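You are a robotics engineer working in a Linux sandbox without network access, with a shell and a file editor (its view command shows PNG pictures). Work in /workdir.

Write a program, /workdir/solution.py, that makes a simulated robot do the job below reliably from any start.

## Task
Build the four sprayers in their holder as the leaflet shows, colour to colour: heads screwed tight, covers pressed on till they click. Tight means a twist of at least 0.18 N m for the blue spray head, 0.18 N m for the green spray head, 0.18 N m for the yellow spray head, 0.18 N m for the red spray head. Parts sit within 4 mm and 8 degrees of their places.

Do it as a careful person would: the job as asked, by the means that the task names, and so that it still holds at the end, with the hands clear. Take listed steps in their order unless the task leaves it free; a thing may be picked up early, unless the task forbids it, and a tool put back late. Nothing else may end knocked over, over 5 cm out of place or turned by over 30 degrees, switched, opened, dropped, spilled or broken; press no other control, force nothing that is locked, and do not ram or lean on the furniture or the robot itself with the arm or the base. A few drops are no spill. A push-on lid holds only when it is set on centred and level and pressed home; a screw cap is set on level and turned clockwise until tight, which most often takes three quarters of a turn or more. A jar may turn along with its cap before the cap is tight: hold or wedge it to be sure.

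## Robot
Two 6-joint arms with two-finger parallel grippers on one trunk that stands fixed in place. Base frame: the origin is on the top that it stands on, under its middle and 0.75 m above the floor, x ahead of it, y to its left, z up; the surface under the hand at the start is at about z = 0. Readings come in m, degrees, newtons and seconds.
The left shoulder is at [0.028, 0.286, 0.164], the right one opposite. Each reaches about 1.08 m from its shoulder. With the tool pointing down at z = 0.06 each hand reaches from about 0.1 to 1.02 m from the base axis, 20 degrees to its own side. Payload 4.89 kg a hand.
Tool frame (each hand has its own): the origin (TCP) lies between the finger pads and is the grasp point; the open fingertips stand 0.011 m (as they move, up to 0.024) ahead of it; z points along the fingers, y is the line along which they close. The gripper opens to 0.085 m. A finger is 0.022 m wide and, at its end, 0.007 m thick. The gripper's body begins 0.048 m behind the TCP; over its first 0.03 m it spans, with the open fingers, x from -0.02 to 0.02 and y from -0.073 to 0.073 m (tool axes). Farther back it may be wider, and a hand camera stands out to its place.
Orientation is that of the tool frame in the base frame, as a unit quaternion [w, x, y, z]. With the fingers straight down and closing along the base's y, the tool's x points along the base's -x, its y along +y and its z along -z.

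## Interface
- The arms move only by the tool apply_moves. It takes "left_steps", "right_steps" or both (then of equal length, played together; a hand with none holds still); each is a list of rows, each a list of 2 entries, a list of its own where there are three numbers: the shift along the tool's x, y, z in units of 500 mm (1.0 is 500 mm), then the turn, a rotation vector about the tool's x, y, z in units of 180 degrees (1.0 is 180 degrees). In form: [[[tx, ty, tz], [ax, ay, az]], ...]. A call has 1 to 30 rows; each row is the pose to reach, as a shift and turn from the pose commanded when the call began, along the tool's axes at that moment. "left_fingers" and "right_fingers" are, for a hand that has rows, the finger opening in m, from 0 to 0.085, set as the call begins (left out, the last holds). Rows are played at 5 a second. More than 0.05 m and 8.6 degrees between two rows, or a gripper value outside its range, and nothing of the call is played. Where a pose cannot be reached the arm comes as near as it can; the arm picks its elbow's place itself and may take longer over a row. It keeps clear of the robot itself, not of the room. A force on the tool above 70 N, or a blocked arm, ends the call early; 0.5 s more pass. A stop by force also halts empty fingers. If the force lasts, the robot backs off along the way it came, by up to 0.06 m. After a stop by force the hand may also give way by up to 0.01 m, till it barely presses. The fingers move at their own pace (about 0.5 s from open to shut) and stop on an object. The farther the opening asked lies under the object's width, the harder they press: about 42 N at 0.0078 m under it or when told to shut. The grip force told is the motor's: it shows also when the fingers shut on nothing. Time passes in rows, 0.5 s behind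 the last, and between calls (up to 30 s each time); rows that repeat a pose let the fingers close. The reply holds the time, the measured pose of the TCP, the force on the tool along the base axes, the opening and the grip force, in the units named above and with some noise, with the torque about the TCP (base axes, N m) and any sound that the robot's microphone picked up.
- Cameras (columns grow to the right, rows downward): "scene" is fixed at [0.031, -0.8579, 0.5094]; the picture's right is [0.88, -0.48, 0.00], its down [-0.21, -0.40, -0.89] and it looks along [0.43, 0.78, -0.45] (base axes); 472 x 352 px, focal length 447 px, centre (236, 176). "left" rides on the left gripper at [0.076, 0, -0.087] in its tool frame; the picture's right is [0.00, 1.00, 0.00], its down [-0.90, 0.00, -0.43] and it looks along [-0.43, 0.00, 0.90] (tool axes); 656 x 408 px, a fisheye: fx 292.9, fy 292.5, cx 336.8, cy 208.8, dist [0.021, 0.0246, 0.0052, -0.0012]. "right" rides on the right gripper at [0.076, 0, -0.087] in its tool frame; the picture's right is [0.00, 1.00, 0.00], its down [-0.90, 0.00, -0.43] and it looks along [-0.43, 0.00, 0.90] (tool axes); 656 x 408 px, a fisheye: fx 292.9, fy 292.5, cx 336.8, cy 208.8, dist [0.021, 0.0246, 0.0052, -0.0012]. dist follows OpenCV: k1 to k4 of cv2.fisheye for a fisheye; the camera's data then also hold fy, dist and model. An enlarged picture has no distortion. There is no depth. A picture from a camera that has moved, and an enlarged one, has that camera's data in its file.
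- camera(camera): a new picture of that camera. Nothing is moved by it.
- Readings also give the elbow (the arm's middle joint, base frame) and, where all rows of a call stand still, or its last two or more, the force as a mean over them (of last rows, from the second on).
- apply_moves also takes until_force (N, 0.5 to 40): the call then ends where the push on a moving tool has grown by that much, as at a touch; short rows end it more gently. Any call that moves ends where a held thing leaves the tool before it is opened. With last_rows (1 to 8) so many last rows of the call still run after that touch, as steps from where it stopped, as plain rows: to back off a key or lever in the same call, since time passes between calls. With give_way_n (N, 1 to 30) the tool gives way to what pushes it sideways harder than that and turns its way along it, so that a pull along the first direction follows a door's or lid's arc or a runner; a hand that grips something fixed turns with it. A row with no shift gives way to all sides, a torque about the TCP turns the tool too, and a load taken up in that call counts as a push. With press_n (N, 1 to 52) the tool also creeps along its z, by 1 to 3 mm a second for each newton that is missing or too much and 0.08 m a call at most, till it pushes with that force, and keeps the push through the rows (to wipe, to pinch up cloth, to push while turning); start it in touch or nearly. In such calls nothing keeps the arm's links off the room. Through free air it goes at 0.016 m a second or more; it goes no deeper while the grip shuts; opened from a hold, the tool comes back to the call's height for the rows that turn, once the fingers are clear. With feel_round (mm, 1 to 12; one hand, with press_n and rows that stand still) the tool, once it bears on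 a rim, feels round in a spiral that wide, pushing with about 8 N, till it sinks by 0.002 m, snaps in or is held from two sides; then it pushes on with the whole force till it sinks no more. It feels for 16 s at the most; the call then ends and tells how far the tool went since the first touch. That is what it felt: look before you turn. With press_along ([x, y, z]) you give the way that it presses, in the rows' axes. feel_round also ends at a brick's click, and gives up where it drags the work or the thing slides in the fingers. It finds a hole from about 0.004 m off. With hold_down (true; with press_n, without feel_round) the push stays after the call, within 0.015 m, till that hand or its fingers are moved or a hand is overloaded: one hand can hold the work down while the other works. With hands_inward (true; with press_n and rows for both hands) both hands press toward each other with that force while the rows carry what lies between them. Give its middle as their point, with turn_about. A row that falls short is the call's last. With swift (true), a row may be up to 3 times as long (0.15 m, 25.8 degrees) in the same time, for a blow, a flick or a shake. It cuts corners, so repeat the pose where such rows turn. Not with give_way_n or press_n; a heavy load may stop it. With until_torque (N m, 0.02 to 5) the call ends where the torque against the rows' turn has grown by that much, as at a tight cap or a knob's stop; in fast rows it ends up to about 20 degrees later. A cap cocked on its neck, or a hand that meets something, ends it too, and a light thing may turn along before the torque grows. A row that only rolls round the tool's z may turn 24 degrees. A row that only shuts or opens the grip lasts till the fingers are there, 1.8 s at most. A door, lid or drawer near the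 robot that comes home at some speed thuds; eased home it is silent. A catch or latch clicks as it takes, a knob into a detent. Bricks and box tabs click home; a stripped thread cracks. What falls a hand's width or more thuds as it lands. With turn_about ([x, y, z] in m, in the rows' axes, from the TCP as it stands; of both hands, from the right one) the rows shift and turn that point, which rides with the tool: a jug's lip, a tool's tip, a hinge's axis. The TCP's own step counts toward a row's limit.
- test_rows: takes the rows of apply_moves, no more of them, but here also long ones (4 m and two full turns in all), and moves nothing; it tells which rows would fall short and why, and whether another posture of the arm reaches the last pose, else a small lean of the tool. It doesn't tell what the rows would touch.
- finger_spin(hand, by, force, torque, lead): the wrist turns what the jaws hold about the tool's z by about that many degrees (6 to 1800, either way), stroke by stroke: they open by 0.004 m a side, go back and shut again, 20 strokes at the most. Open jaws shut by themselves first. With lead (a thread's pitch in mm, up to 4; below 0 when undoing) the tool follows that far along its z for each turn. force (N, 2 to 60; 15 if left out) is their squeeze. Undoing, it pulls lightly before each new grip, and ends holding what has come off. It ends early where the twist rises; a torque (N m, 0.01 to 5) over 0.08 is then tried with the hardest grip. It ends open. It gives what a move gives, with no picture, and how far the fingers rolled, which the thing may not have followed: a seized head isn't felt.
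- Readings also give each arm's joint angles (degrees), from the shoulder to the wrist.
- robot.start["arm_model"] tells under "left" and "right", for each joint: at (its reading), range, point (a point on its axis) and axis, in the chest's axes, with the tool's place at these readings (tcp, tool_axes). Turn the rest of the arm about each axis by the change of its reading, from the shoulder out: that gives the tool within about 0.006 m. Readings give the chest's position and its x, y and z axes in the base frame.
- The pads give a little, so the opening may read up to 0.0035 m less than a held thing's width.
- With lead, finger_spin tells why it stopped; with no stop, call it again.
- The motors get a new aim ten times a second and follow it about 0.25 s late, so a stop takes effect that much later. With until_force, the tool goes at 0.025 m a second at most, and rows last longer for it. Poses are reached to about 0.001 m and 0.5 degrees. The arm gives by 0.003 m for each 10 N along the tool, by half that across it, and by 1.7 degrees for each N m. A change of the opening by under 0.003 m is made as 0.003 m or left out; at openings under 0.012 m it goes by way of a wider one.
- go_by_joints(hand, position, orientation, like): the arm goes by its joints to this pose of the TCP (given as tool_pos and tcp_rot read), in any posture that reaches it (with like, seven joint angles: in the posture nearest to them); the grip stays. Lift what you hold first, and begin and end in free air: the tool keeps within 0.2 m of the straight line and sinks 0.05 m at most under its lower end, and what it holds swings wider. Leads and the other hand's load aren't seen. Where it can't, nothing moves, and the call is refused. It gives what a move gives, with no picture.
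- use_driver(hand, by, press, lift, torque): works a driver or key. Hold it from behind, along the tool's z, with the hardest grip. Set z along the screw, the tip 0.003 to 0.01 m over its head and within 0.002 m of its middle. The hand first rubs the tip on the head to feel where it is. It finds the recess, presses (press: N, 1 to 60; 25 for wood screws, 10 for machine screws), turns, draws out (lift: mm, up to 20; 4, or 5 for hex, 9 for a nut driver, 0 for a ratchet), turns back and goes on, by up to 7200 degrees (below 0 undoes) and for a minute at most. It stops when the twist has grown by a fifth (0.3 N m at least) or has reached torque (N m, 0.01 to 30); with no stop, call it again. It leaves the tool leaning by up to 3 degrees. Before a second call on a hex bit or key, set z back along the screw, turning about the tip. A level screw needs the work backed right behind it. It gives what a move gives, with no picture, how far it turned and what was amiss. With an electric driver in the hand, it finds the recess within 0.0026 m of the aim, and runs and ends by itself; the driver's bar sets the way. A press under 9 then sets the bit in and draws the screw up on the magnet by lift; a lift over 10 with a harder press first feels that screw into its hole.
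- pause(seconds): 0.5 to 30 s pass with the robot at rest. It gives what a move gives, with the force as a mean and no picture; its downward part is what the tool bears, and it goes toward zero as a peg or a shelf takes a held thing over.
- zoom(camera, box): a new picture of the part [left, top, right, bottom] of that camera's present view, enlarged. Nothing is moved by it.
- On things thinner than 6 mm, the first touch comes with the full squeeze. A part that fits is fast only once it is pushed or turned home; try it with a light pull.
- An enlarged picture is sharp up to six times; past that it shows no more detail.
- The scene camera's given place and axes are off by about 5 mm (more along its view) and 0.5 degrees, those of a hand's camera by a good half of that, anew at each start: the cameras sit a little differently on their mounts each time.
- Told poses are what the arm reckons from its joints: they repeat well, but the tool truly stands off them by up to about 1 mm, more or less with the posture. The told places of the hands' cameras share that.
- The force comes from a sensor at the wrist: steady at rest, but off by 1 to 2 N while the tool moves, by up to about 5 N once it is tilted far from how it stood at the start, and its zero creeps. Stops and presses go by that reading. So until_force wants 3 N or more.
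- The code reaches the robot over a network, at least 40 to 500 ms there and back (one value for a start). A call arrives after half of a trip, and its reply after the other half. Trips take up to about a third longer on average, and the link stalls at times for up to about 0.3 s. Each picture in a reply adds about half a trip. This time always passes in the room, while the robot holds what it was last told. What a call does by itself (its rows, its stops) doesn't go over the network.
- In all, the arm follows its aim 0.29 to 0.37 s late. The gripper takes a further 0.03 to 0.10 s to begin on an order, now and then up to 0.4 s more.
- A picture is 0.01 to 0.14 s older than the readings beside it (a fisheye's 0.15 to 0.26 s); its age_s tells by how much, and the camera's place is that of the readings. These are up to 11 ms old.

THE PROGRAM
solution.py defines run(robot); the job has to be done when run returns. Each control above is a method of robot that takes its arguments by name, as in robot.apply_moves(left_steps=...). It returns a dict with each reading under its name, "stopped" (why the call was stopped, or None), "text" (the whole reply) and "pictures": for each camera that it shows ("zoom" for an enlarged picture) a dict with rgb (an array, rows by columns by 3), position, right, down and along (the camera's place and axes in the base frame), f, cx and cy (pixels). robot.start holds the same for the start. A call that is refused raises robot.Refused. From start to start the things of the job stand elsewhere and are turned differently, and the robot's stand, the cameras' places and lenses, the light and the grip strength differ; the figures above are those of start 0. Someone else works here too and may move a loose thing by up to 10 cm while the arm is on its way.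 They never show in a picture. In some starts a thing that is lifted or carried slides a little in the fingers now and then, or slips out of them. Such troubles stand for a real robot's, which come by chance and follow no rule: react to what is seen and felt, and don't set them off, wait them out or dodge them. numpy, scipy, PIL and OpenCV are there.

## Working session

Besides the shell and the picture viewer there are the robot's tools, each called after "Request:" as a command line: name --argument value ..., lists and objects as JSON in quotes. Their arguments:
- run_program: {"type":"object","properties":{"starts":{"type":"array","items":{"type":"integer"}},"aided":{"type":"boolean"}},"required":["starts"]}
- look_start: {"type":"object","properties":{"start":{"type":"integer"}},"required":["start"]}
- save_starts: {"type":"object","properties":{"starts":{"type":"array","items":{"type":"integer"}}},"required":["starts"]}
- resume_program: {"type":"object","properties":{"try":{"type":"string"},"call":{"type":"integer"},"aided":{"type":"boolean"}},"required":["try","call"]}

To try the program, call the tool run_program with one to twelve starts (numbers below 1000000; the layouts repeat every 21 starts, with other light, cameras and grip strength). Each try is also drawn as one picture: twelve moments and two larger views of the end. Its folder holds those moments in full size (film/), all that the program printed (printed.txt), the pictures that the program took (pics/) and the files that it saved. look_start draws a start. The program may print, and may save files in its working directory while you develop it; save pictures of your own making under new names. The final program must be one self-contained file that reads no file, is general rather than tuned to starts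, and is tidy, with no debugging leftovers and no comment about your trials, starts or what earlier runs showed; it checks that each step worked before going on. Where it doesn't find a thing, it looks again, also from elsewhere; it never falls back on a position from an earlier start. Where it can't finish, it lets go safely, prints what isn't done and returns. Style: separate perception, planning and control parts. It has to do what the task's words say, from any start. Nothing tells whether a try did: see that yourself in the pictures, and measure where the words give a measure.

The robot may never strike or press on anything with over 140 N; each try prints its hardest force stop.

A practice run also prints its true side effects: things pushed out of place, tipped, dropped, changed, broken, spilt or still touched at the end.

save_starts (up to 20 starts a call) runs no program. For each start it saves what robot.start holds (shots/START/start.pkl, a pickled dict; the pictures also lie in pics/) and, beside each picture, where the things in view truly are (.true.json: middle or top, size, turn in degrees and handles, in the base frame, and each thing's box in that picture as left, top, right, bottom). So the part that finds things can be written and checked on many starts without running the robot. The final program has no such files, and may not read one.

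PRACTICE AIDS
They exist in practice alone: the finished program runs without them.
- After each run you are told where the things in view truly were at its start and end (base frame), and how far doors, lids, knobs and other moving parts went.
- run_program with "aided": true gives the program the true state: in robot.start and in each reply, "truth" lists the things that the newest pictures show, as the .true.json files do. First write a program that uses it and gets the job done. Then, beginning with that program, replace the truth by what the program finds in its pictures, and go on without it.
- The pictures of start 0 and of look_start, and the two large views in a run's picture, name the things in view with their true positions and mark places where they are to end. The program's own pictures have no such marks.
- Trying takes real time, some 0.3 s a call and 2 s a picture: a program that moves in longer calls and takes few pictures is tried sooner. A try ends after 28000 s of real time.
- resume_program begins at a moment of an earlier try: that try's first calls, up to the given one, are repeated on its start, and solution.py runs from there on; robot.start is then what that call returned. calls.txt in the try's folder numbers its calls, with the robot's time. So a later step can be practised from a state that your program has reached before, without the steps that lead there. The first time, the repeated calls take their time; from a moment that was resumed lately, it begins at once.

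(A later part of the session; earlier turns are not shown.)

```bash
cd /workdir && cat src/j_job.py
```

```text
# A stretch of the thread: where it ends, how far below the head the hand aims so as to press on it,
# the longest stroke, the turn for each row, and the twist that ends a stroke.
Stage = namedtuple("Stage", "end preload stroke step torque")


class Screwing:
    """Screws the head in an arm's hand tight, from where it rests on the thread.

    The hand goes gently where the collar meets the gasket. From there on it presses firmly, or the head
    would bind well before the thread ends.
    """

    WINDING = 809            # the length of the thread
    STAGES = (Stage(505, 2.5 * MM, 165, 8, 0.3), Stage(565, 2.5 * MM, 12, 3, 0.3),
              Stage(785, 7.5 * MM, 165, 6, 0.3), Stage(np.inf, 7.5 * MM, 24, 0.8, 0.2))
    HARD_PRELOAD = 11 * MM   # for a head that binds early
    LEAD = 3.5 * MM / 360    # how far the head sinks for each degree
    TIGHT = 0.4              # N m; well over what is asked, since the reading scatters

    def __init__(self, arm, opening):
        self.arm, self.opening = arm, opening
        self.axis, self.top = shift(*arm.load.pose[:2, 3]), arm.pose[2, 3]
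        self.idle, self.turned, self.preload = arm.reading("ft_torque")[2], 0.0, 0.0

    @property
    def twist(self):
        return self.arm.reading("ft_torque")[2] - self.idle

    def round_axis(self, angle, pose):
        return self.axis @ turn(Z, angle) @ inverse(self.axis) @ pose

    def at_height(self, height):
        return shift(z=height - self.arm.aim[2, 3]) @ self.arm.aim

    def press(self, preload):
        self.preload = preload
        target = self.at_height(self.arm.pose[2, 3] - preload)
        if separation(self.arm.aim, target)[0] > 3 * MM:
            self.arm.play(straight(self.arm.aim, target, 3 * MM))

    def ease(self):
        """Takes the push and the twist off the head."""
        unwound = self.round_axis(np.clip(2 * self.twist, 0, 2), self.at_height(self.top - min(self.LEAD * self.turned, HEAD.bears)))
        self.arm.play(straight(self.arm.aim, unwound, 3 * MM))

    def wind(self, angle, step, **options):
        """Turns clockwise. True if the twist ended that early."""
        before = self.at_height(self.arm.pose[2, 3] - self.preload)
        angles = np.linspace(0, angle, int(np.ceil(angle / step - 1e-6)) + 1)[1:]
        stopped = self.arm.play([shift(z=-self.LEAD * a) @ self.round_axis(-a, before) for a in angles], **options)
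        self.turned -= heading(self.arm.aim @ inverse(before))
        return bool(stopped)

    def regrip(self):
        """Lets go, winds the wrist back by half a turn above the head, and takes the head again."""
        self.ease()
        arm, head, low = self.arm, self.arm.load, self.arm.aim
        high, target = shift(z=0.036) @ low, self.round_axis(180, low)
        arm.load = None
        arm.set_fingers(self.opening)
        arm.move([high, *(self.round_axis(angle, high) for angle in np.linspace(0, 180, 24))])
        arm.feel_to(target)
        if separation(arm.pose, target)[0] > 3 * MM:
            raise Trouble(f"the fingers met something on their way to the {head}")
        arm.set_fingers(0)
        arm.load, arm.grip = head, arm.grip._replace(tool=inverse(head.pose) @ arm.aim)

    def holds(self):
        """Tries the head in small steps. True if it takes a tight head's twist."""
        self.press(max(self.preload, self.STAGES[-1].preload))
        for _ in range(5):
            self.wind(0.6, 0.6)
            if self.twist > self.TIGHT:
                return True
        return False

    def level(self):
        """Presses the head down on the neck, so that it sits level and the thread catches at once."""
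        self.arm.feel_to(shift(z=-0.012) @ self.arm.aim, 12, MM)
        self.top = self.arm.pose[2, 3]

    def run(self):
        self.level()
        binds = False
        for _ in range(50):
            stage = next(stage for stage in self.STAGES if self.turned < stage.end - 4)
            room = winding_room(self.arm.linkage, self.arm.joints)
            if room < min(stage.stroke, 25):
                self.regrip()
                continue
            self.press(self.HARD_PRELOAD if binds else stage.preload)
            if self.wind(min(room, stage.stroke, stage.end - self.turned), stage.step, until_torque=stage.torque) and self.holds():
                self.ease()
                if binds or self.turned > self.WINDING - 14:
                    return
                binds = True
        raise Trouble(f"the {self.arm.load} does not get tight")


class Builder:
    """Puts the sprayers together, step by step as the leaflet shows."""

    CLEAR_HEIGHT = 0.175   # above this, nothing that lies or stands about is in the way
    PATIENCE = 55          # how many times in all a part is taken or tried
    PARALLAX = 0.6 * MM    # a neck is this much nearer to the hand's camera than it looks

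    def __init__(self, cell):
        self.cell, self.world = cell, cell.world
        self.colours = list(COLOURS[::-1])   # the sprayers that can still be finished
        self.drags = Counter()               # how often each part has been drawn over the table

    def build(self):
        self.cell.survey()
        for _ in range(self.PATIENCE):
            kind = next((kind for kind in STEPS if self.pending(kind)), None)
            if kind is None:
                return
            try:
                self.advance(kind)
            except SETBACKS as trouble:
                print(f"Setback: {trouble}.")
                if not self.recover():
                    raise Trouble("a part cannot be laid down") from None

    def pending(self, kind):
        return [colour for colour in self.colours if not self.world.fitted(kind, colour)]

    def give_up(self, colours, reason):
        print(f"Leaving the {' and the '.join(colours)} sprayer: {reason}.")
        self.colours = [colour for colour in self.colours if colour not in colours]

    def seats(self, kind, colour):
        seat = self.world.seat(kind, colour)
        return twins(kind, seat @ turn(Z, Screwing.WINDING) if kind is HEAD else seat)

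    def advance(self, kind):
        """Fits one more part of a kind, or else does something that makes that possible."""
        cell, world, linkages = self.cell, self.world, self.cell.linkages
        for part in world.missing:
            if part.last_pose is not None:
                return cell.search(part)
        parts = [(part, colour) for colour in self.pending(kind) for part in world.parts
                 if part.kind is kind and not part.fitted and (kind is TUBE or part.colour == colour)]
        wanted = [(part, colour, self.seats(kind, colour)) for part, colour in parts if part.pose is not None]
        if plan := plan_next(world, linkages, wanted):
            return self.carry_out(*plan)
        for part, seats in {part: seats for part, _, seats in wanted}.items():
            if self.drags[part] < 4 and (drag := plan_drag(world, linkages, part, seats)):
                return self.drag(drag)
            if transfer := plan_clearing(world, linkages, part, seats):
                return self.carry_out(transfer, None)
        if wanted and world.shunned:
            return world.shunned.clear()
        if wanted:
            return self.give_up(self.pending(kind), f"no hand can get at its {kind.name}")
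        cell.search_table([part for part, _ in parts])
        if all(part.pose is None for part, _ in parts):
            self.give_up(self.pending(kind), f"its {kind.name} is nowhere to be seen")

    def carry_out(self, transfer, colour):
        """Takes a part and fits it onto the sprayer of a colour, or else lays it down."""
        arm, place = self.cell.arm_of(transfer.linkage), transfer.part.pose
        try:
            self.pick(arm, transfer)
            place = transfer.goal
            self.mount(arm, transfer, colour) if colour else self.set_down(arm, transfer)
        except Trouble as trouble:
            if not isinstance(trouble, Mishap):
                self.world.shunned.append((arm.linkage, place @ transfer.grip.tool))
            raise

    def pick(self, arm, transfer):
        """Takes a part as planned, looking again on the way."""
        cell, part, grip = self.cell, transfer.part, transfer.grip
        pose, end = part.pose @ grip.tool, transfer.goal @ grip.tool
        above, then = shift(*way_out(part, pose)) @ pose, [pose, shift(z=0.08) @ end, end]
        cell.make_room(arm, [above, *then])
        afar = cell.space(arm, (part,)).reach(above, pose[:3, 3] - 0.16 * pose[:3, 2] - above[:3, 3], hand_with(transfer.opening), 0.012)
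        if afar[2, 3] > above[2, 3] + 0.04 and above[2, 3] < self.CLEAR_HEIGHT:
            cell.travel(arm, afar, transfer.opening, then)
            self.check_on(arm, part, 58)
            pose = part.pose @ grip.tool
            arm.line(shift(*way_out(part, pose)) @ pose)
        else:
            cell.travel(arm, above, transfer.opening, then)
        self.check_on(arm, part, 50)
        pose, way = part.pose @ grip.tool, way_out(part, part.pose @ grip.tool)
        if cell.space(arm, (part,)).along(run_of(pose, way), hand_with(transfer.opening), -FAR) < -0.5 * MM:
            raise Mishap(f"the way to the {part} is no longer free")
        arm.line(shift(*way) @ pose)
        arm.feel_to(pose, 5)
        if separation(arm.pose, pose)[0] > 2.5 * MM:
            part.forget()
            raise Trouble(f"the fingers met something on their way to the {part}")
        arm.set_fingers(0)
        if not arm.pinches(grip.width):
            part.forget()
            arm.set_fingers(transfer.opening)
            raise Trouble(f"the fingers did not close on the {part} as they should")
        arm.load, arm.grip, arm.way_back = part, grip, transfer._replace(goal=part.pose, release=transfer.opening)
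        cell.rise(arm, clearing_height(self.world, part))

    def drag(self, drag):
        """Draws a part over the table with the shut fingertips, and leaves it to be looked for."""
        cell, part, arm = self.cell, drag.part, self.cell.arm_of(drag.linkage)
        start = shift(*part.centre) @ drag.tool
        self.drags[part] += 1
        self.world.shunned.append((arm.linkage, start))
        cell.travel(arm, shift(z=0.05) @ start, 0.0, [start, shift(*drag.way) @ start])
        self.check_on(arm, part, 58)
        start = shift(*part.centre) @ drag.tool
        arm.hop(shift(z=0.012) @ start)
        try:
            if arm.feel_to(shift(z=max(4 * MM - underside(start, arm.hand), -0.02)) @ start, 3, 1.5 * MM):
                arm.play([shift(z=-1.5 * MM) @ arm.aim])
            arm.feel_to(shift(*drag.way) @ arm.aim, 15)
            part.pose = shift(*(arm.pose - start)[:2, 3]) @ part.pose
            cell.rise(arm, self.CLEAR_HEIGHT, without=(part,))
        finally:
            part.forget()

    def check_on(self, arm, part, field):
        """Makes sure that a part and its neighbours still are where they were seen."""
        before = part.pose
        self.world.review([self.cell.look(arm, part.centre, field)], part.centre, 0.13)
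        if part.pose is None or separation(part.pose, before)[1] > 90:
            raise Mishap(f"the {part} does not lie as it was seen")

    def look_at_load(self, arm):
        """Corrects how the part in the hand is held. False if it does not show as it should."""
        part, tool = arm.load, arm.pose
        part.pose = tool @ inverse(arm.grip.tool)
        pose = fit_in_hand(part, tool, self.cell.look(arm, part.corners, 34))
        if pose is not None:
            part.pose, arm.grip = pose, arm.grip._replace(tool=inverse(pose) @ tool)
        return pose is not None

    def let_go(self, arm, pose, opening):
        """Leaves the part in the hand at a pose, and draws the hand up."""
        part, arm.load = arm.load, None
        part.pose = pose
        arm.set_fingers(opening)
        self.cell.rise(arm, max(self.CLEAR_HEIGHT, part.corners[:, 2].max() + 0.035), without=(part,))

    def set_down(self, arm, transfer):
        """Lays the part in the hand on a free spot."""
        part = arm.load
        self.cell.travel(arm, shift(z=LIFT) @ transfer.goal @ arm.grip.tool, then=[transfer.goal @ arm.grip.tool])
        sure = self.look_at_load(arm)
        pose = transfer.goal @ arm.grip.tool
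        if sure:
            arm.hop(shift(z=0.025) @ pose)
            arm.feel_to(shift(z=6 * MM) @ pose, 3)
        if not sure or arm.pose[2, 3] - pose[2, 3] < 8 * MM:
            arm.feel_to(shift(z=-6 * MM) @ pose, 3, 2 * MM)
        sure &= abs(arm.pose[2, 3] - pose[2, 3]) < 5 * MM
        self.let_go(arm, transfer.goal, transfer.release)
        if not sure:
            part.forget()

    def aim(self, arm, goal, colour):
        """Looks at the part in the hand and at what it goes onto. Returns its seat as those pictures have it."""
        cell, part, kind = self.cell, arm.load, arm.load.kind
        above = shift(z=kind.rise) @ goal @ arm.grip.tool
        aside = shift(*-0.07 * unit(above[:3, 0] * [1, 1, 0]) + 0.02 * Z) @ above
        way = np.array([above, between(above, aside, 0.5), aside])
        if kind in (BOTTLE, TUBE) or cell.space(arm, alone=True).along(way, arm.hand) < 5 * MM:
            aside = above
        cell.travel(arm, aside, then=[goal @ arm.grip.tool])
        if not self.look_at_load(arm):
            raise Mishap(f"the {part} is not held as it was taken")
        if kind not in (HEAD, COVER):
            return goal
        base = self.world.fitted(TUBE if kind is HEAD else HEAD, colour)
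        view = cell.look(arm, carry(base.pose, marked_point(base.kind)), 30)
        if self.world.refit(base, [view], ON_SEAT, (4, 2, 1)) is False and kind is HEAD:
            base.forget()
            raise Trouble(f"the {base} is not in its place")
        if kind is COVER:
            return nearest_twin(COVER, self.world.seat(COVER, colour), goal)
        return shift(*base.pose[:2, 3] - goal[:2, 3] + self.PARALLAX * above[:2, 0]) @ goal

    def lower(self, arm, seat, rings):
        """Lowers the part in the hand onto its seat, trying round it where it catches. True if it got there."""
        part, kind, short = arm.load, arm.load.kind, arm.grip.short
        slack = 7 * MM if kind is COVER else min(np.interp(0.65, (0, 1), (kind.bears, kind.entry)), 0.025)
        for offset in probes(kind, arm.aim, rings):
            poses = [pose @ arm.grip.tool for pose in way_in(kind, seat, offset, short or -8 * MM)]
            arm.hop(poses[0])
            if not arm.feel(poses[1:]) and not short:
                break
            if part.pose[2, 3] - seat[2, 3] < short + slack and (kind is not COVER or self.click(arm)):
                return True
        arm.line(shift(z=seat[2, 3] + kind.rise - part.pose[2, 3]) @ arm.aim)
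        return False

    def click(self, arm):
        """Presses the cover in the hand down. True if it clicks."""
        for force in 26, 34:
            arm.feel_to(shift(z=-0.025) @ arm.aim, force, MM)
            if "snap" in self.cell.link.sounds or "click" in self.cell.link.sounds:
                return True
        return False

    def mount(self, arm, transfer, colour):
        """Fits the part in the hand onto the sprayer of a colour, and checks that it is there."""
        part, kind = arm.load, arm.load.kind
        self.cell.link.sounds = ""
        for rings in 1, 2:
            seat = self.aim(arm, transfer.goal, colour)
            if self.lower(arm, seat, rings):
                break
        else:
            raise Trouble(f"the {part} does not go onto its seat")
        part.fitted, part.colour = True, colour
        if kind is HEAD:
            seat = self.screw(arm, seat, transfer.release)
        self.let_go(arm, seat, transfer.release)
        seen = self.world.refit(part, [self.cell.look(arm, part.corners)], ON_SEAT, (4, 2, 1))
        if not kind.bears:
            distance, part.pose = misfit(kind, part.pose, seat)[0], seat
            if seen is False or distance > 4 * MM:
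                part.forget()
                raise Trouble(f"the {part} does not sit as it should")

    def screw(self, arm, start, opening):
        """Screws the head in the hand tight and returns its pose. One that is on its thread is never lifted again."""
        head, screwing = arm.load, Screwing(arm, opening)
        try:
            screwing.run()
        except Trouble as trouble:
            self.give_up([head.colour], trouble)
            arm.load, head.fitted = head, False
        if screwing.turned > Screwing.WINDING + 10:
            print(f"The thread of the {head} has caught late, so it faces askew.")
        return start @ turn(Z, -screwing.turned)

    def recover(self, height=CLEAR_HEIGHT + 0.03):
        """Brings both hands, empty, up into free air. True if that worked."""
        cell = self.cell
        for arm in cell.arms:
            for attempt in range(4):
                try:
                    cell.rise(arm, height)
                    if arm.load:
                        release = attempt < 2 and plan_release(self.world, cell.linkages, arm.linkage, arm.load, arm.grip)
                        self.set_down(arm, release or arm.way_back)
                    break
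                except SETBACKS as trouble:
                    print(f"While clearing the {arm.side} hand: {trouble}.")
        return not any(arm.load for arm in cell.arms)


def run(robot):
    builder = Builder(Cell(robot))
    try:
        builder.build()
    except SETBACKS as trouble:
        print(f"Stopped: {trouble}.")
    builder.recover(0.32)
    undone = [f"{colour} {kind.name}" for kind in STEPS for colour in COLOURS if not builder.world.fitted(kind, colour)]
    print("Not fitted: " + ", ".join(undone) + "." if undone else "All four sprayers are built.")
```

```bash
cd /workdir && cat src/i_cell.py; cat exp/debug.py; ls runs/052_start87; tail -20 runs/052_start87/calls.txt; cat runs/052_start87/printed.txt | tail; tail -20 runs/052_start87/log.txt
```

```text
class Cell:
    """Both arms at their table: moves them clear of everything, and keeps the world up to date."""

    # Where the right hand looks from for a view of the whole table: x, y, heading and lean.
    SURVEY = ((0.44, -0.08, 90, 0), (0.45, -0.32, 0, 0), (0.38, -0.24, -90, -8), (0.36, -0.27, -155, -12))
    TURNED_AWAY = -40   # an arm that is turned farther out than this swings its shoulder over the table to come back

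    def __init__(self, robot):
        self.link = Link(robot)
        self.arms = [Arm(self.link, side) for side in ("right", "left")]
        self.linkages = [arm.linkage for arm in self.arms]
        feet = [Box(shift(*linkage.column[0, :2], 0.02), np.array([0.078, 0.078, 0.02]), 0.078) for linkage in self.linkages]
        self.world = World(feet + boxes_round([(*robot.start["pictures"]["scene"]["position"], 0.12)]))
        left = self.arms[1].spheres
        self.world.wall = max(self.world.wall, (left[:, 1] + left[:, 3]).max())
        self.unseen = [block((0.2, 2), (-0.33, 0.33), (0, 0.16))]

    def arm_of(self, linkage):
        return self.arms[self.linkages.index(linkage)]

    def other(self, arm):
        return self.arms[arm is self.arms[0]]

    def space(self, arm, without=(), alone=False):
        """Where an arm can be; alone, as if the other one were out of its way."""
        other = self.other(arm)
        boxes = boxes_round(other.linkage.column, COLUMN_PAD) + boxes_round([] if alone else other.spheres, ARM_PAD)
        return Space(arm.linkage, scenery(self.world, (arm.load, *without)) + self.unseen + boxes)

    def make_room(self, arm, poses):
        """Takes the other arm out of the way of an arm that is to go to some poses. The arm backs off for that if it has to."""
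        other = self.other(arm)

        def clear():
            return self.retire(other, elbow_room(other.linkage, arm.linkage, [arm.joints, *arm.linkage.solve(poses)]))

        if clear() < -0.23:
            self.retire(arm, lambda joints: -abs(joints[0]) / 100)
            clear()

    def retire(self, arm, merit):
        """Takes an arm to the resting posture with the most merit, unless it is well enough where it is. Returns its merit."""
        now = merit(arm.joints)
        if now < 0.07:
            space = self.space(arm)
            rests = np.concatenate([space.rests(arm.hand, roll) for roll in {0, np.clip(arm.joints[5], -90, 90)}])
            merits = np.array([merit(rest) for rest in rests])
            for k in np.argsort(np.abs(rests - arm.joints).max(1) / 1500 - merits)[:10]:
                if merits[k] > now + 0.01 and (route := space.route(arm.joints, rests[k], arm.hand)):
                    arm.move(tool_path(arm.linkage, route))
                    return merits[k]
        return now

    def travel(self, arm, pose, fingers=None, then=()):
        """Takes the tool to a pose through free air; then lists poses that it will go to afterwards."""
        joints = arm.linkage.solve(pose)
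        if not np.isfinite(joints[0]):
            raise Trouble(f"the {arm.side} arm cannot reach that far")
        self.make_room(arm, [pose, *then])
        hand = arm.hand if fingers is None else hand_with(fingers)
        space = self.space(arm)
        route = space.gaps(joints[None], hand)[0] > -2 * MM and space.route(arm.joints, joints, hand, low=bool(arm.load))
        if not route:
            raise Trouble(f"the {arm.side} arm finds no free way")
        arm.move(tool_path(arm.linkage, route), fingers)

    def visit(self, arm, pose):
        """Takes the empty hand to a place to look from, if it can get there. True if it did."""
        if self.space(arm, alone=True).along(pose[None], arm.hand) < 0.01:
            return False
        try:
            self.travel(arm, pose)
        except Trouble:
            return False
        return True

    def rise(self, arm, height, without=()):
        """Draws the hand straight up until all of it and its load is above a height, or as far as there is room."""
        needed = height - underside(arm.aim, arm.hand)
        if needed > 2 * MM:
            with suppress(Shortfall):
                arm.line(self.space(arm, without).reach(arm.aim, needed * Z, hand_with(arm.opening)))

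    def look(self, arm, points, field=40):
        picture = self.link.call("zoom", camera=arm.side, box=arm.zoom_box(points, field))["pictures"]["zoom"]
        return View(picture, arm.lens, np.concatenate([[*each.linkage.column, *each.spheres] for each in self.arms]))

    def sweep(self, arm, offset=np.eye(4)):
        """Views of an arm's half of the table."""
        sign, views = arm.linkage.mirror[1], []
        for x, y, yaw, lean in self.SURVEY:
            pose = pointing_down(x, y * sign, 0.42, yaw * sign) @ turn(Y, lean) @ offset
            if self.visit(arm, pose):
                views += [self.look(arm, carry(arm.pose, (0.02, side, 0.45)), 58) for side in (-0.27, 0.27)]
        return views

    def look_across(self, arm):
        """Views of what stands where the other arm's shoulder swings."""
        sign = arm.linkage.mirror[1]
        poses = [pointing_down(x, y * sign, 0.42, 120 * sign) for x, y in ((0.3, 0.05), (0.4, 0.12), (0.45, 0))]
        return [self.look(arm, (0.2, 0.33 * sign, 0.06), 66) for pose in poses if self.visit(arm, pose)]

    def learn_camera(self, arm):
        """Looks round with one hand and learns its camera from the holder. Returns the views and the holder's pose in them."""
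        world, views = self.world, self.sweep(arm)
        if not views:
            raise Trouble(f"the {arm.side} hand cannot get over the table")
        arm.lens.table = table_colour(views)
        for offset in shift(), shift(0.04, 0.04, 0.05), shift(-0.04, -0.04, -0.04):
            if world.holder.pose is None:
                views += self.sweep(arm, offset) if offset[:3, 3].any() else []
                world.holder.pose = spot_holder(views)
        if world.holder.pose is None:
            raise Trouble("the holder is nowhere to be seen")
        calibrate(arm.lens, views, world.holder.pose)
        world.find_wall(views)
        middle = carry(world.holder.pose, (-0.05, 0, 0.23))
        for yaw in -90, 90:
            if self.visit(arm, pointing_down(*middle, yaw * arm.linkage.mirror[1]) @ shift(-0.04)):
                views.append(self.look(arm, carry(world.holder.pose, (-0.05, -0.03, 0.04)), 66))
        pose, borne_out = calibrate(arm.lens, views, world.holder.pose)
        if borne_out < 0.4:
            raise Trouble("the holder does not look as it should")
        return views, pose

    def survey(self):
        """Finds the holder, learns the cameras from it, and finds everything else."""
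        world = self.world
        for arm in self.arms:
            arm.line(shift(z=max(0.45 - arm.pose[2, 3], 0)) @ arm.pose)
        first, second = sorted(self.arms, key=lambda arm: arm.joints[0] < self.TURNED_AWAY)
        seen, world.holder.pose = self.learn_camera(first)
        if second.joints[0] < self.TURNED_AWAY:
            seen += self.look_across(first)
            world.take_stock(seen)
            self.unseen = []
        views, pose = self.learn_camera(second)
        world.holder.pose = between(world.holder.pose, pose, 0.5)
        world.take_stock(seen + views)
        self.unseen = []
        self.search_table([thing for thing in world.missing if thing.last_pose is None])

    def search(self, part):
        """Looks for a part that has gone missing: round where it last was, then over the whole table."""
        world, point, views, eyes = self.world, part.centre * [1, 1, 0] + (0.1 if part.kind is TUBE else 0.04) * Z, [], []
        for _ in range(7):
            linkage, pose = plan_vantage(world, self.linkages, point, eyes)
            if linkage is None or len(views) == 4:
                break
            eyes.append((pose @ Arm.CAMERA)[:3, 3])
            if self.visit(self.arm_of(linkage), pose):
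                views.append(self.look(self.arm_of(linkage), point, 62))
            if len(views) > 1:
                world.find_on_seat(part, views)
                world.review(views, point, 0.2)
                world.detect(views, [part, *world.missing])
                world.find_on_post(part, views)
            if part.pose is not None:
                return
        self.search_table([part], views)
        part.last_pose = None

    def search_table(self, things, views=()):
        """Looks over the whole table, from more than one place, until some things are found."""
        world, views = self.world, list(views)
        for offset, arm in itertools.product((shift(0.03, -0.05, 0.04), shift(-0.05, 0.05, -0.03)), self.arms):
            if any(thing.pose is None for thing in things):
                views += self.sweep(arm, offset)
                world.review(views, world.holder.centre, 2)
                world.detect(views, [*things, *world.missing])
# ---- development hooks (not part of the program)
import pickle as _pk, time as _tm, traceback as _tb
_LOG=open('log.txt','w');_S={'n':0,'cell':None,'truth':{},'views':[]}
def _log(*a): print(*a,file=_LOG,flush=True)
def _f(v,k=1000,d=1): return '['+' '.join('%.*f'%(d,x*k) for x in np.ravel(v))+']'
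_call=Link.call
class _Cut(BaseException): pass
def _c(self,control,**kw):
    if _S['n']>globals().get('MAXCALLS',1100) or _tm.process_time()>globals().get('MAXCPU',600): raise _Cut()
    r=_call(self,control,**kw);_S['n']+=1;_S['fresh']=r.get('truth',[])
    if control!='zoom':
        s='left' if 'left_steps' in kw else 'right' if 'right_steps' in kw else _S.get('side','left');_S['side']=s;R=self.readings
        q=Rotation.from_quat(np.roll(R[s+'_tcp_rot'],-1)).as_matrix()
        _log('  #%d t%.0f'%(_S['n'],R['time_s']),s[0],len(kw.get(s+'_steps',[])),' '.join('%s=%.3g'%(k.split('_')[-1],v) for k,v in kw.items() if 'steps' not in k),_f(R[s+'_tool_pos']),'yaw %.1f'%np.degrees(np.arctan2(-q[0,1],q[1,1])),'F',_f(R[s+'_force'],1),'Tz %.2f'%R[s+'_ft_torque'][2],'w %.1f %.0f'%(R[s+'_gripper_width']*1000,R[s+'_grasp_force']),'q %.0f'%R[s+'_joint angles'][6],(r['stopped'] or '').split(';')[0].replace('stopped in ','').replace('the force on the tool changed by as much as was asked','touch')[:120],r.get('heard',''),' '.join('NOTE '+l[:200] for l in r['text'].split('\n') if not l.startswith(('left','right','chest','time_s','stopped','heard','truth','head pan','stops so far'))))
    else: _log('  #%d zoom'%_S['n'],kw['camera'])
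    return r
Link.call=_c
_mv=Arm.move
def _m(self,poses,fingers=None):
    _mv(self,poses,fingers);d,a=separation(self.pose,poses[-1])
    if d>0.0018 or a>1: _log('     off by',_f(self.pose[:3,3]-poses[-1][:3,3]),'%.1f deg'%a)
Arm.move=_m
def _true(thing,pose):
    c=carry(pose,thing.kind.shape.centre)
    x=[t for t in _S.get('fresh',[]) if t['name'].split()[-1]==thing.kind.name.split()[-1] and (thing.kind is TUBE or t['name'].startswith(thing.colour))]
    if not x: return ''
    t=min(x,key=lambda t:np.linalg.norm(c-t['centre']))
    return 'ERR %s yaw %.1f tilt %.1f/%d'%(_f(c-t['centre']),wrapped(heading(pose)-t['yaw'],thing.kind.period) if thing.kind.period else 0,angle_between(pose[:3,2],Z),t['tilt'])
_fit=fit;_S['quiet']=0
def fit(thing,pose,views,others,pivot,spread,reaches):
    r=_fit(thing,pose,views,others,pivot,spread,reaches)
    if not _S['quiet']:
        m=shift(*marked_point(thing.kind));d=inverse(pivot)@r.pose@inverse(pose)@pivot
        _log('     fit',thing,'%d/%d'%(r.agreed.sum(),r.expected.sum()),'moved',_f(d[:3,3]),_f(rotation_vector(d),1),_true(thing,r.pose))
        _S['fits'].append((_S['n'],thing.kind.name,thing.colour,pose,r.pose,pivot,spread,reaches,[(o.kind.name,o.colour,o.pose) for o in others if o is not thing and o.pose is not None]))
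    return r
_S['fits']=[]
_det=World.detect
def _d(self,views,wanted):
    _S['quiet']+=1;wanted=list(wanted);_det(self,views,wanted);_S['quiet']-=1
    _log('   detect',len(views),'views:',', '.join('%s %s'%(t,'MISSING' if t.pose is None else _f(t.centre,d=0)+' t%.0f'%angle_between(t.pose[:3,2],Z)) for t in wanted))
World.detect=_d
_srch=Cell.search
def _s(self,part):
    _S['watch']=part;_S['seen']=None;n=_S['n']
    try: _srch(self,part)
    finally:
        _S['watch']=None;t=_S['seen']
        _log('-- searched',part,'calls',_S['n']-n,'NOT FOUND' if part.pose is None else 'at %s tilt %.0f'%(_f(part.centre,d=0),angle_between(part.pose[:3,2],Z)),'FITTED'*part.fitted,'| true',t and '%s tilt %d'%(_f(t['centre'],d=0),t['tilt']))
Cell.search=_s
_look=Cell.look
def _l(self,arm,points,field=40):
    v=_look(self,arm,points,field);p=_S.get('watch')
    for t in _S['fresh'] if p else ():
        if t['name'].split()[-1]==p.kind.name.split()[-1] and (t['tilt']>15 if p.kind is TUBE else t['name'].startswith(p.colour)): _S['seen']=t
    _S['views'].append((_S['n'],arm.side,v.told,v.focal,v.middle,np.concatenate([[*a.linkage.column,*a.spheres] for a in self.arms]).astype(np.float32),cv2.imencode('.png',v.rgb[:,:,::-1])[1] if _KEEP else None,arm.pose))
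    return v
_KEEP=False
Cell.look=_l
def _state(b):
    w=b.world;return dict(n=_S['n'],scene=w.fixtures[-1].pose[:3,3],wall=w.wall,things=[(t.pose,t.colour,t.fitted,t.last_pose) for t in (w.holder,w.rack,w.stand,w.leaflet,*w.parts)],lens=[(a.lens.correction,a.lens.table) for a in b.cell.arms])
_S['states']=[]
def _dump(): _pk.dump({k:_S[k] for k in('states','fits','views')},open('debug.pkl','wb'))
_adv=Builder.advance
def _a(self,kind):
    _S['states'].append(_state(self));_log('== advance',kind.name,self.pending(kind),'after call',_S['n'],'cpu %.0f'%_tm.process_time())
    try: return _adv(self,kind)
    except Trouble as t: _log('!! TROUBLE',t);raise
    except Exception: _log('!! TROUBLE BUG',_tb.format_exc());raise
Builder.advance=_a
_pick=Builder.pick
def _p(self,arm,T):
    _log('-- pick',T.part,_f(T.part.centre,d=0),T.linkage.side,'cost %.1f slant %.0f w %.0f open %.0f release %.0f'%(T.cost,slant_of(T.part.pose@T.grip.tool),T.grip.width*1000,T.opening*1000,T.release*1000),'to',_f(T.goal[:3,3]))
    return _pick(self,arm,T)
Builder.pick=_p
_screw=Builder.screw
def _sc(self,arm,start,opening):
    p=_screw(self,arm,start,opening);_log('-- screwed',arm.load,'heading %.1f'%heading(p),'Tz %.2f'%arm.reading('ft_torque')[2]);return p
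Builder.screw=_sc
_low=Builder.lower
def _lo(self,arm,seat,rings):
    n=_S['n'];part=arm.load;ok=_low(self,arm,seat,rings)
    _log('-- lowered',part,ok,'calls',_S['n']-n,'at',_f(part.pose[:3,3]-seat[:3,3]),'seat',_f(seat[:3,3]-self.world.seat(part.kind,min(COLOURS,key=lambda c:np.linalg.norm((self.world.seat(RING,c)-seat)[:2,3])))[:3,3]));return ok
Builder.lower=_lo
_fih=fit_in_hand
def fit_in_hand(part,tool,view):
    p0=part.pose;p=_fih(part,tool,view);pv=tool@shift(z=0.018)
    if p is not None: d=inverse(pv)@p@inverse(p0)@pv;_log('     inhand',part,_f(d[:3,3]),_f(rotation_vector(d),1),'close %.2f'%closeness(part,p,view))
    return p
_dr=Builder.drag
def _d2(self,d): _log('-- drag',d.part,_f(d.part.centre,d=0),d.linkage.side,'slant %.0f'%slant_of(d.tool),_f(d.way,d=0));_dr(self,d)
Builder.drag=_d2
_gu=Builder.give_up
def _g(self,colours,reason): _log('!! GIVE UP',colours,reason);_gu(self,colours,reason)
Builder.give_up=_g
_run=run
def run(robot):
    if 'STATE' in globals():
        st=_pk.loads(STATE);_S['n']=st['n']
        robot.start['pictures']['scene']={'position':st['scene']}
        def sv(self):
            w=self.world;w.wall=st['wall'];self.unseen=[]
            for t,x in zip((w.holder,w.rack,w.stand,w.leaflet,*w.parts),st['things']): t.pose,t.colour,t.fitted,t.last_pose=x
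            for a,x in zip(self.arms,st['lens']): a.lens.correction,a.lens.table=x
        Cell.survey=sv
    try: _run(robot)
    except _Cut: _log('!! CUT');print('CUT')
    except Exception: _log(_tb.format_exc());print(_tb.format_exc()[-700:])
    finally: _dump();print('calls',_S['n'],'cpu %.0f'%_tm.process_time())
calls.txt
film
film.png
log.txt
pics
printed.txt
solution.py
19 32.2 s zoom
20 35.5 s apply_moves
21 39.0 s apply_moves
22 39.3 s zoom
23 39.7 s zoom
24 43.6 s apply_moves
25 43.8 s zoom
26 44.3 s zoom
27 48.1 s apply_moves
28 48.4 s zoom
29 48.8 s zoom
30 51.9 s apply_moves
31 52.1 s zoom
32 52.6 s zoom
33 56.3 s apply_moves
34 56.5 s zoom
35 58.9 s apply_moves
36 64.4 s apply_moves
37 65.9 s apply_moves
38 66.2 s zoom
  #19 zoom right
  #20 t36 r 8  [162.2 -128.6 323.7] yaw 84.4 F [0.3 0.2 -0.1] Tz -0.02 w 85.1 0 q -39   
  #21 t39 l 13  [440.3 80.0 420.2] yaw -90.2 F [0.4 -0.7 0.1] Tz 0.00 w 85.1 0 q -64   
  #22 zoom left
  #23 zoom left
  #24 t44 l 14  [449.5 320.1 419.5] yaw 0.1 F [0.2 -0.8 -0.5] Tz -0.02 w 85.1 0 q -5   
  #25 zoom left
  #26 zoom left
  #27 t48 l 14  [379.9 240.0 420.1] yaw 89.9 F [0.6 -0.6 -0.4] Tz -0.01 w 85.1 0 q 104   
  #28 zoom left
  #29 zoom left
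  #30 t52 l 10  [360.6 269.9 420.1] yaw 155.0 F [0.4 -0.1 0.0] Tz -0.02 w 85.1 0 q 161   
  #31 zoom left
  #32 zoom left
  #33 t56 l 10  [293.3 69.2 230.5] yaw 90.0 F [0.5 -0.4 -0.1] Tz 0.00 w 85.1 0 q 128   
  #34 zoom left
  #35 t59 r 6  [2.8 -116.9 324.3] yaw 114.1 F [-0.1 -0.1 0.1] Tz 0.02 w 85.1 0 q -39   
  #36 t64 l 23  [294.6 -4.2 230.5] yaw -75.7 F [0.3 -0.2 -0.5] Tz -0.02 w 85.1 0 q -31   
  #37 t66 l 3  [293.8 -10.8 229.5] yaw -90.2 F [-0.7 0.2 0.1] Tz -0.01 w 85.1 0 q -44   
  #38 zoom left
```

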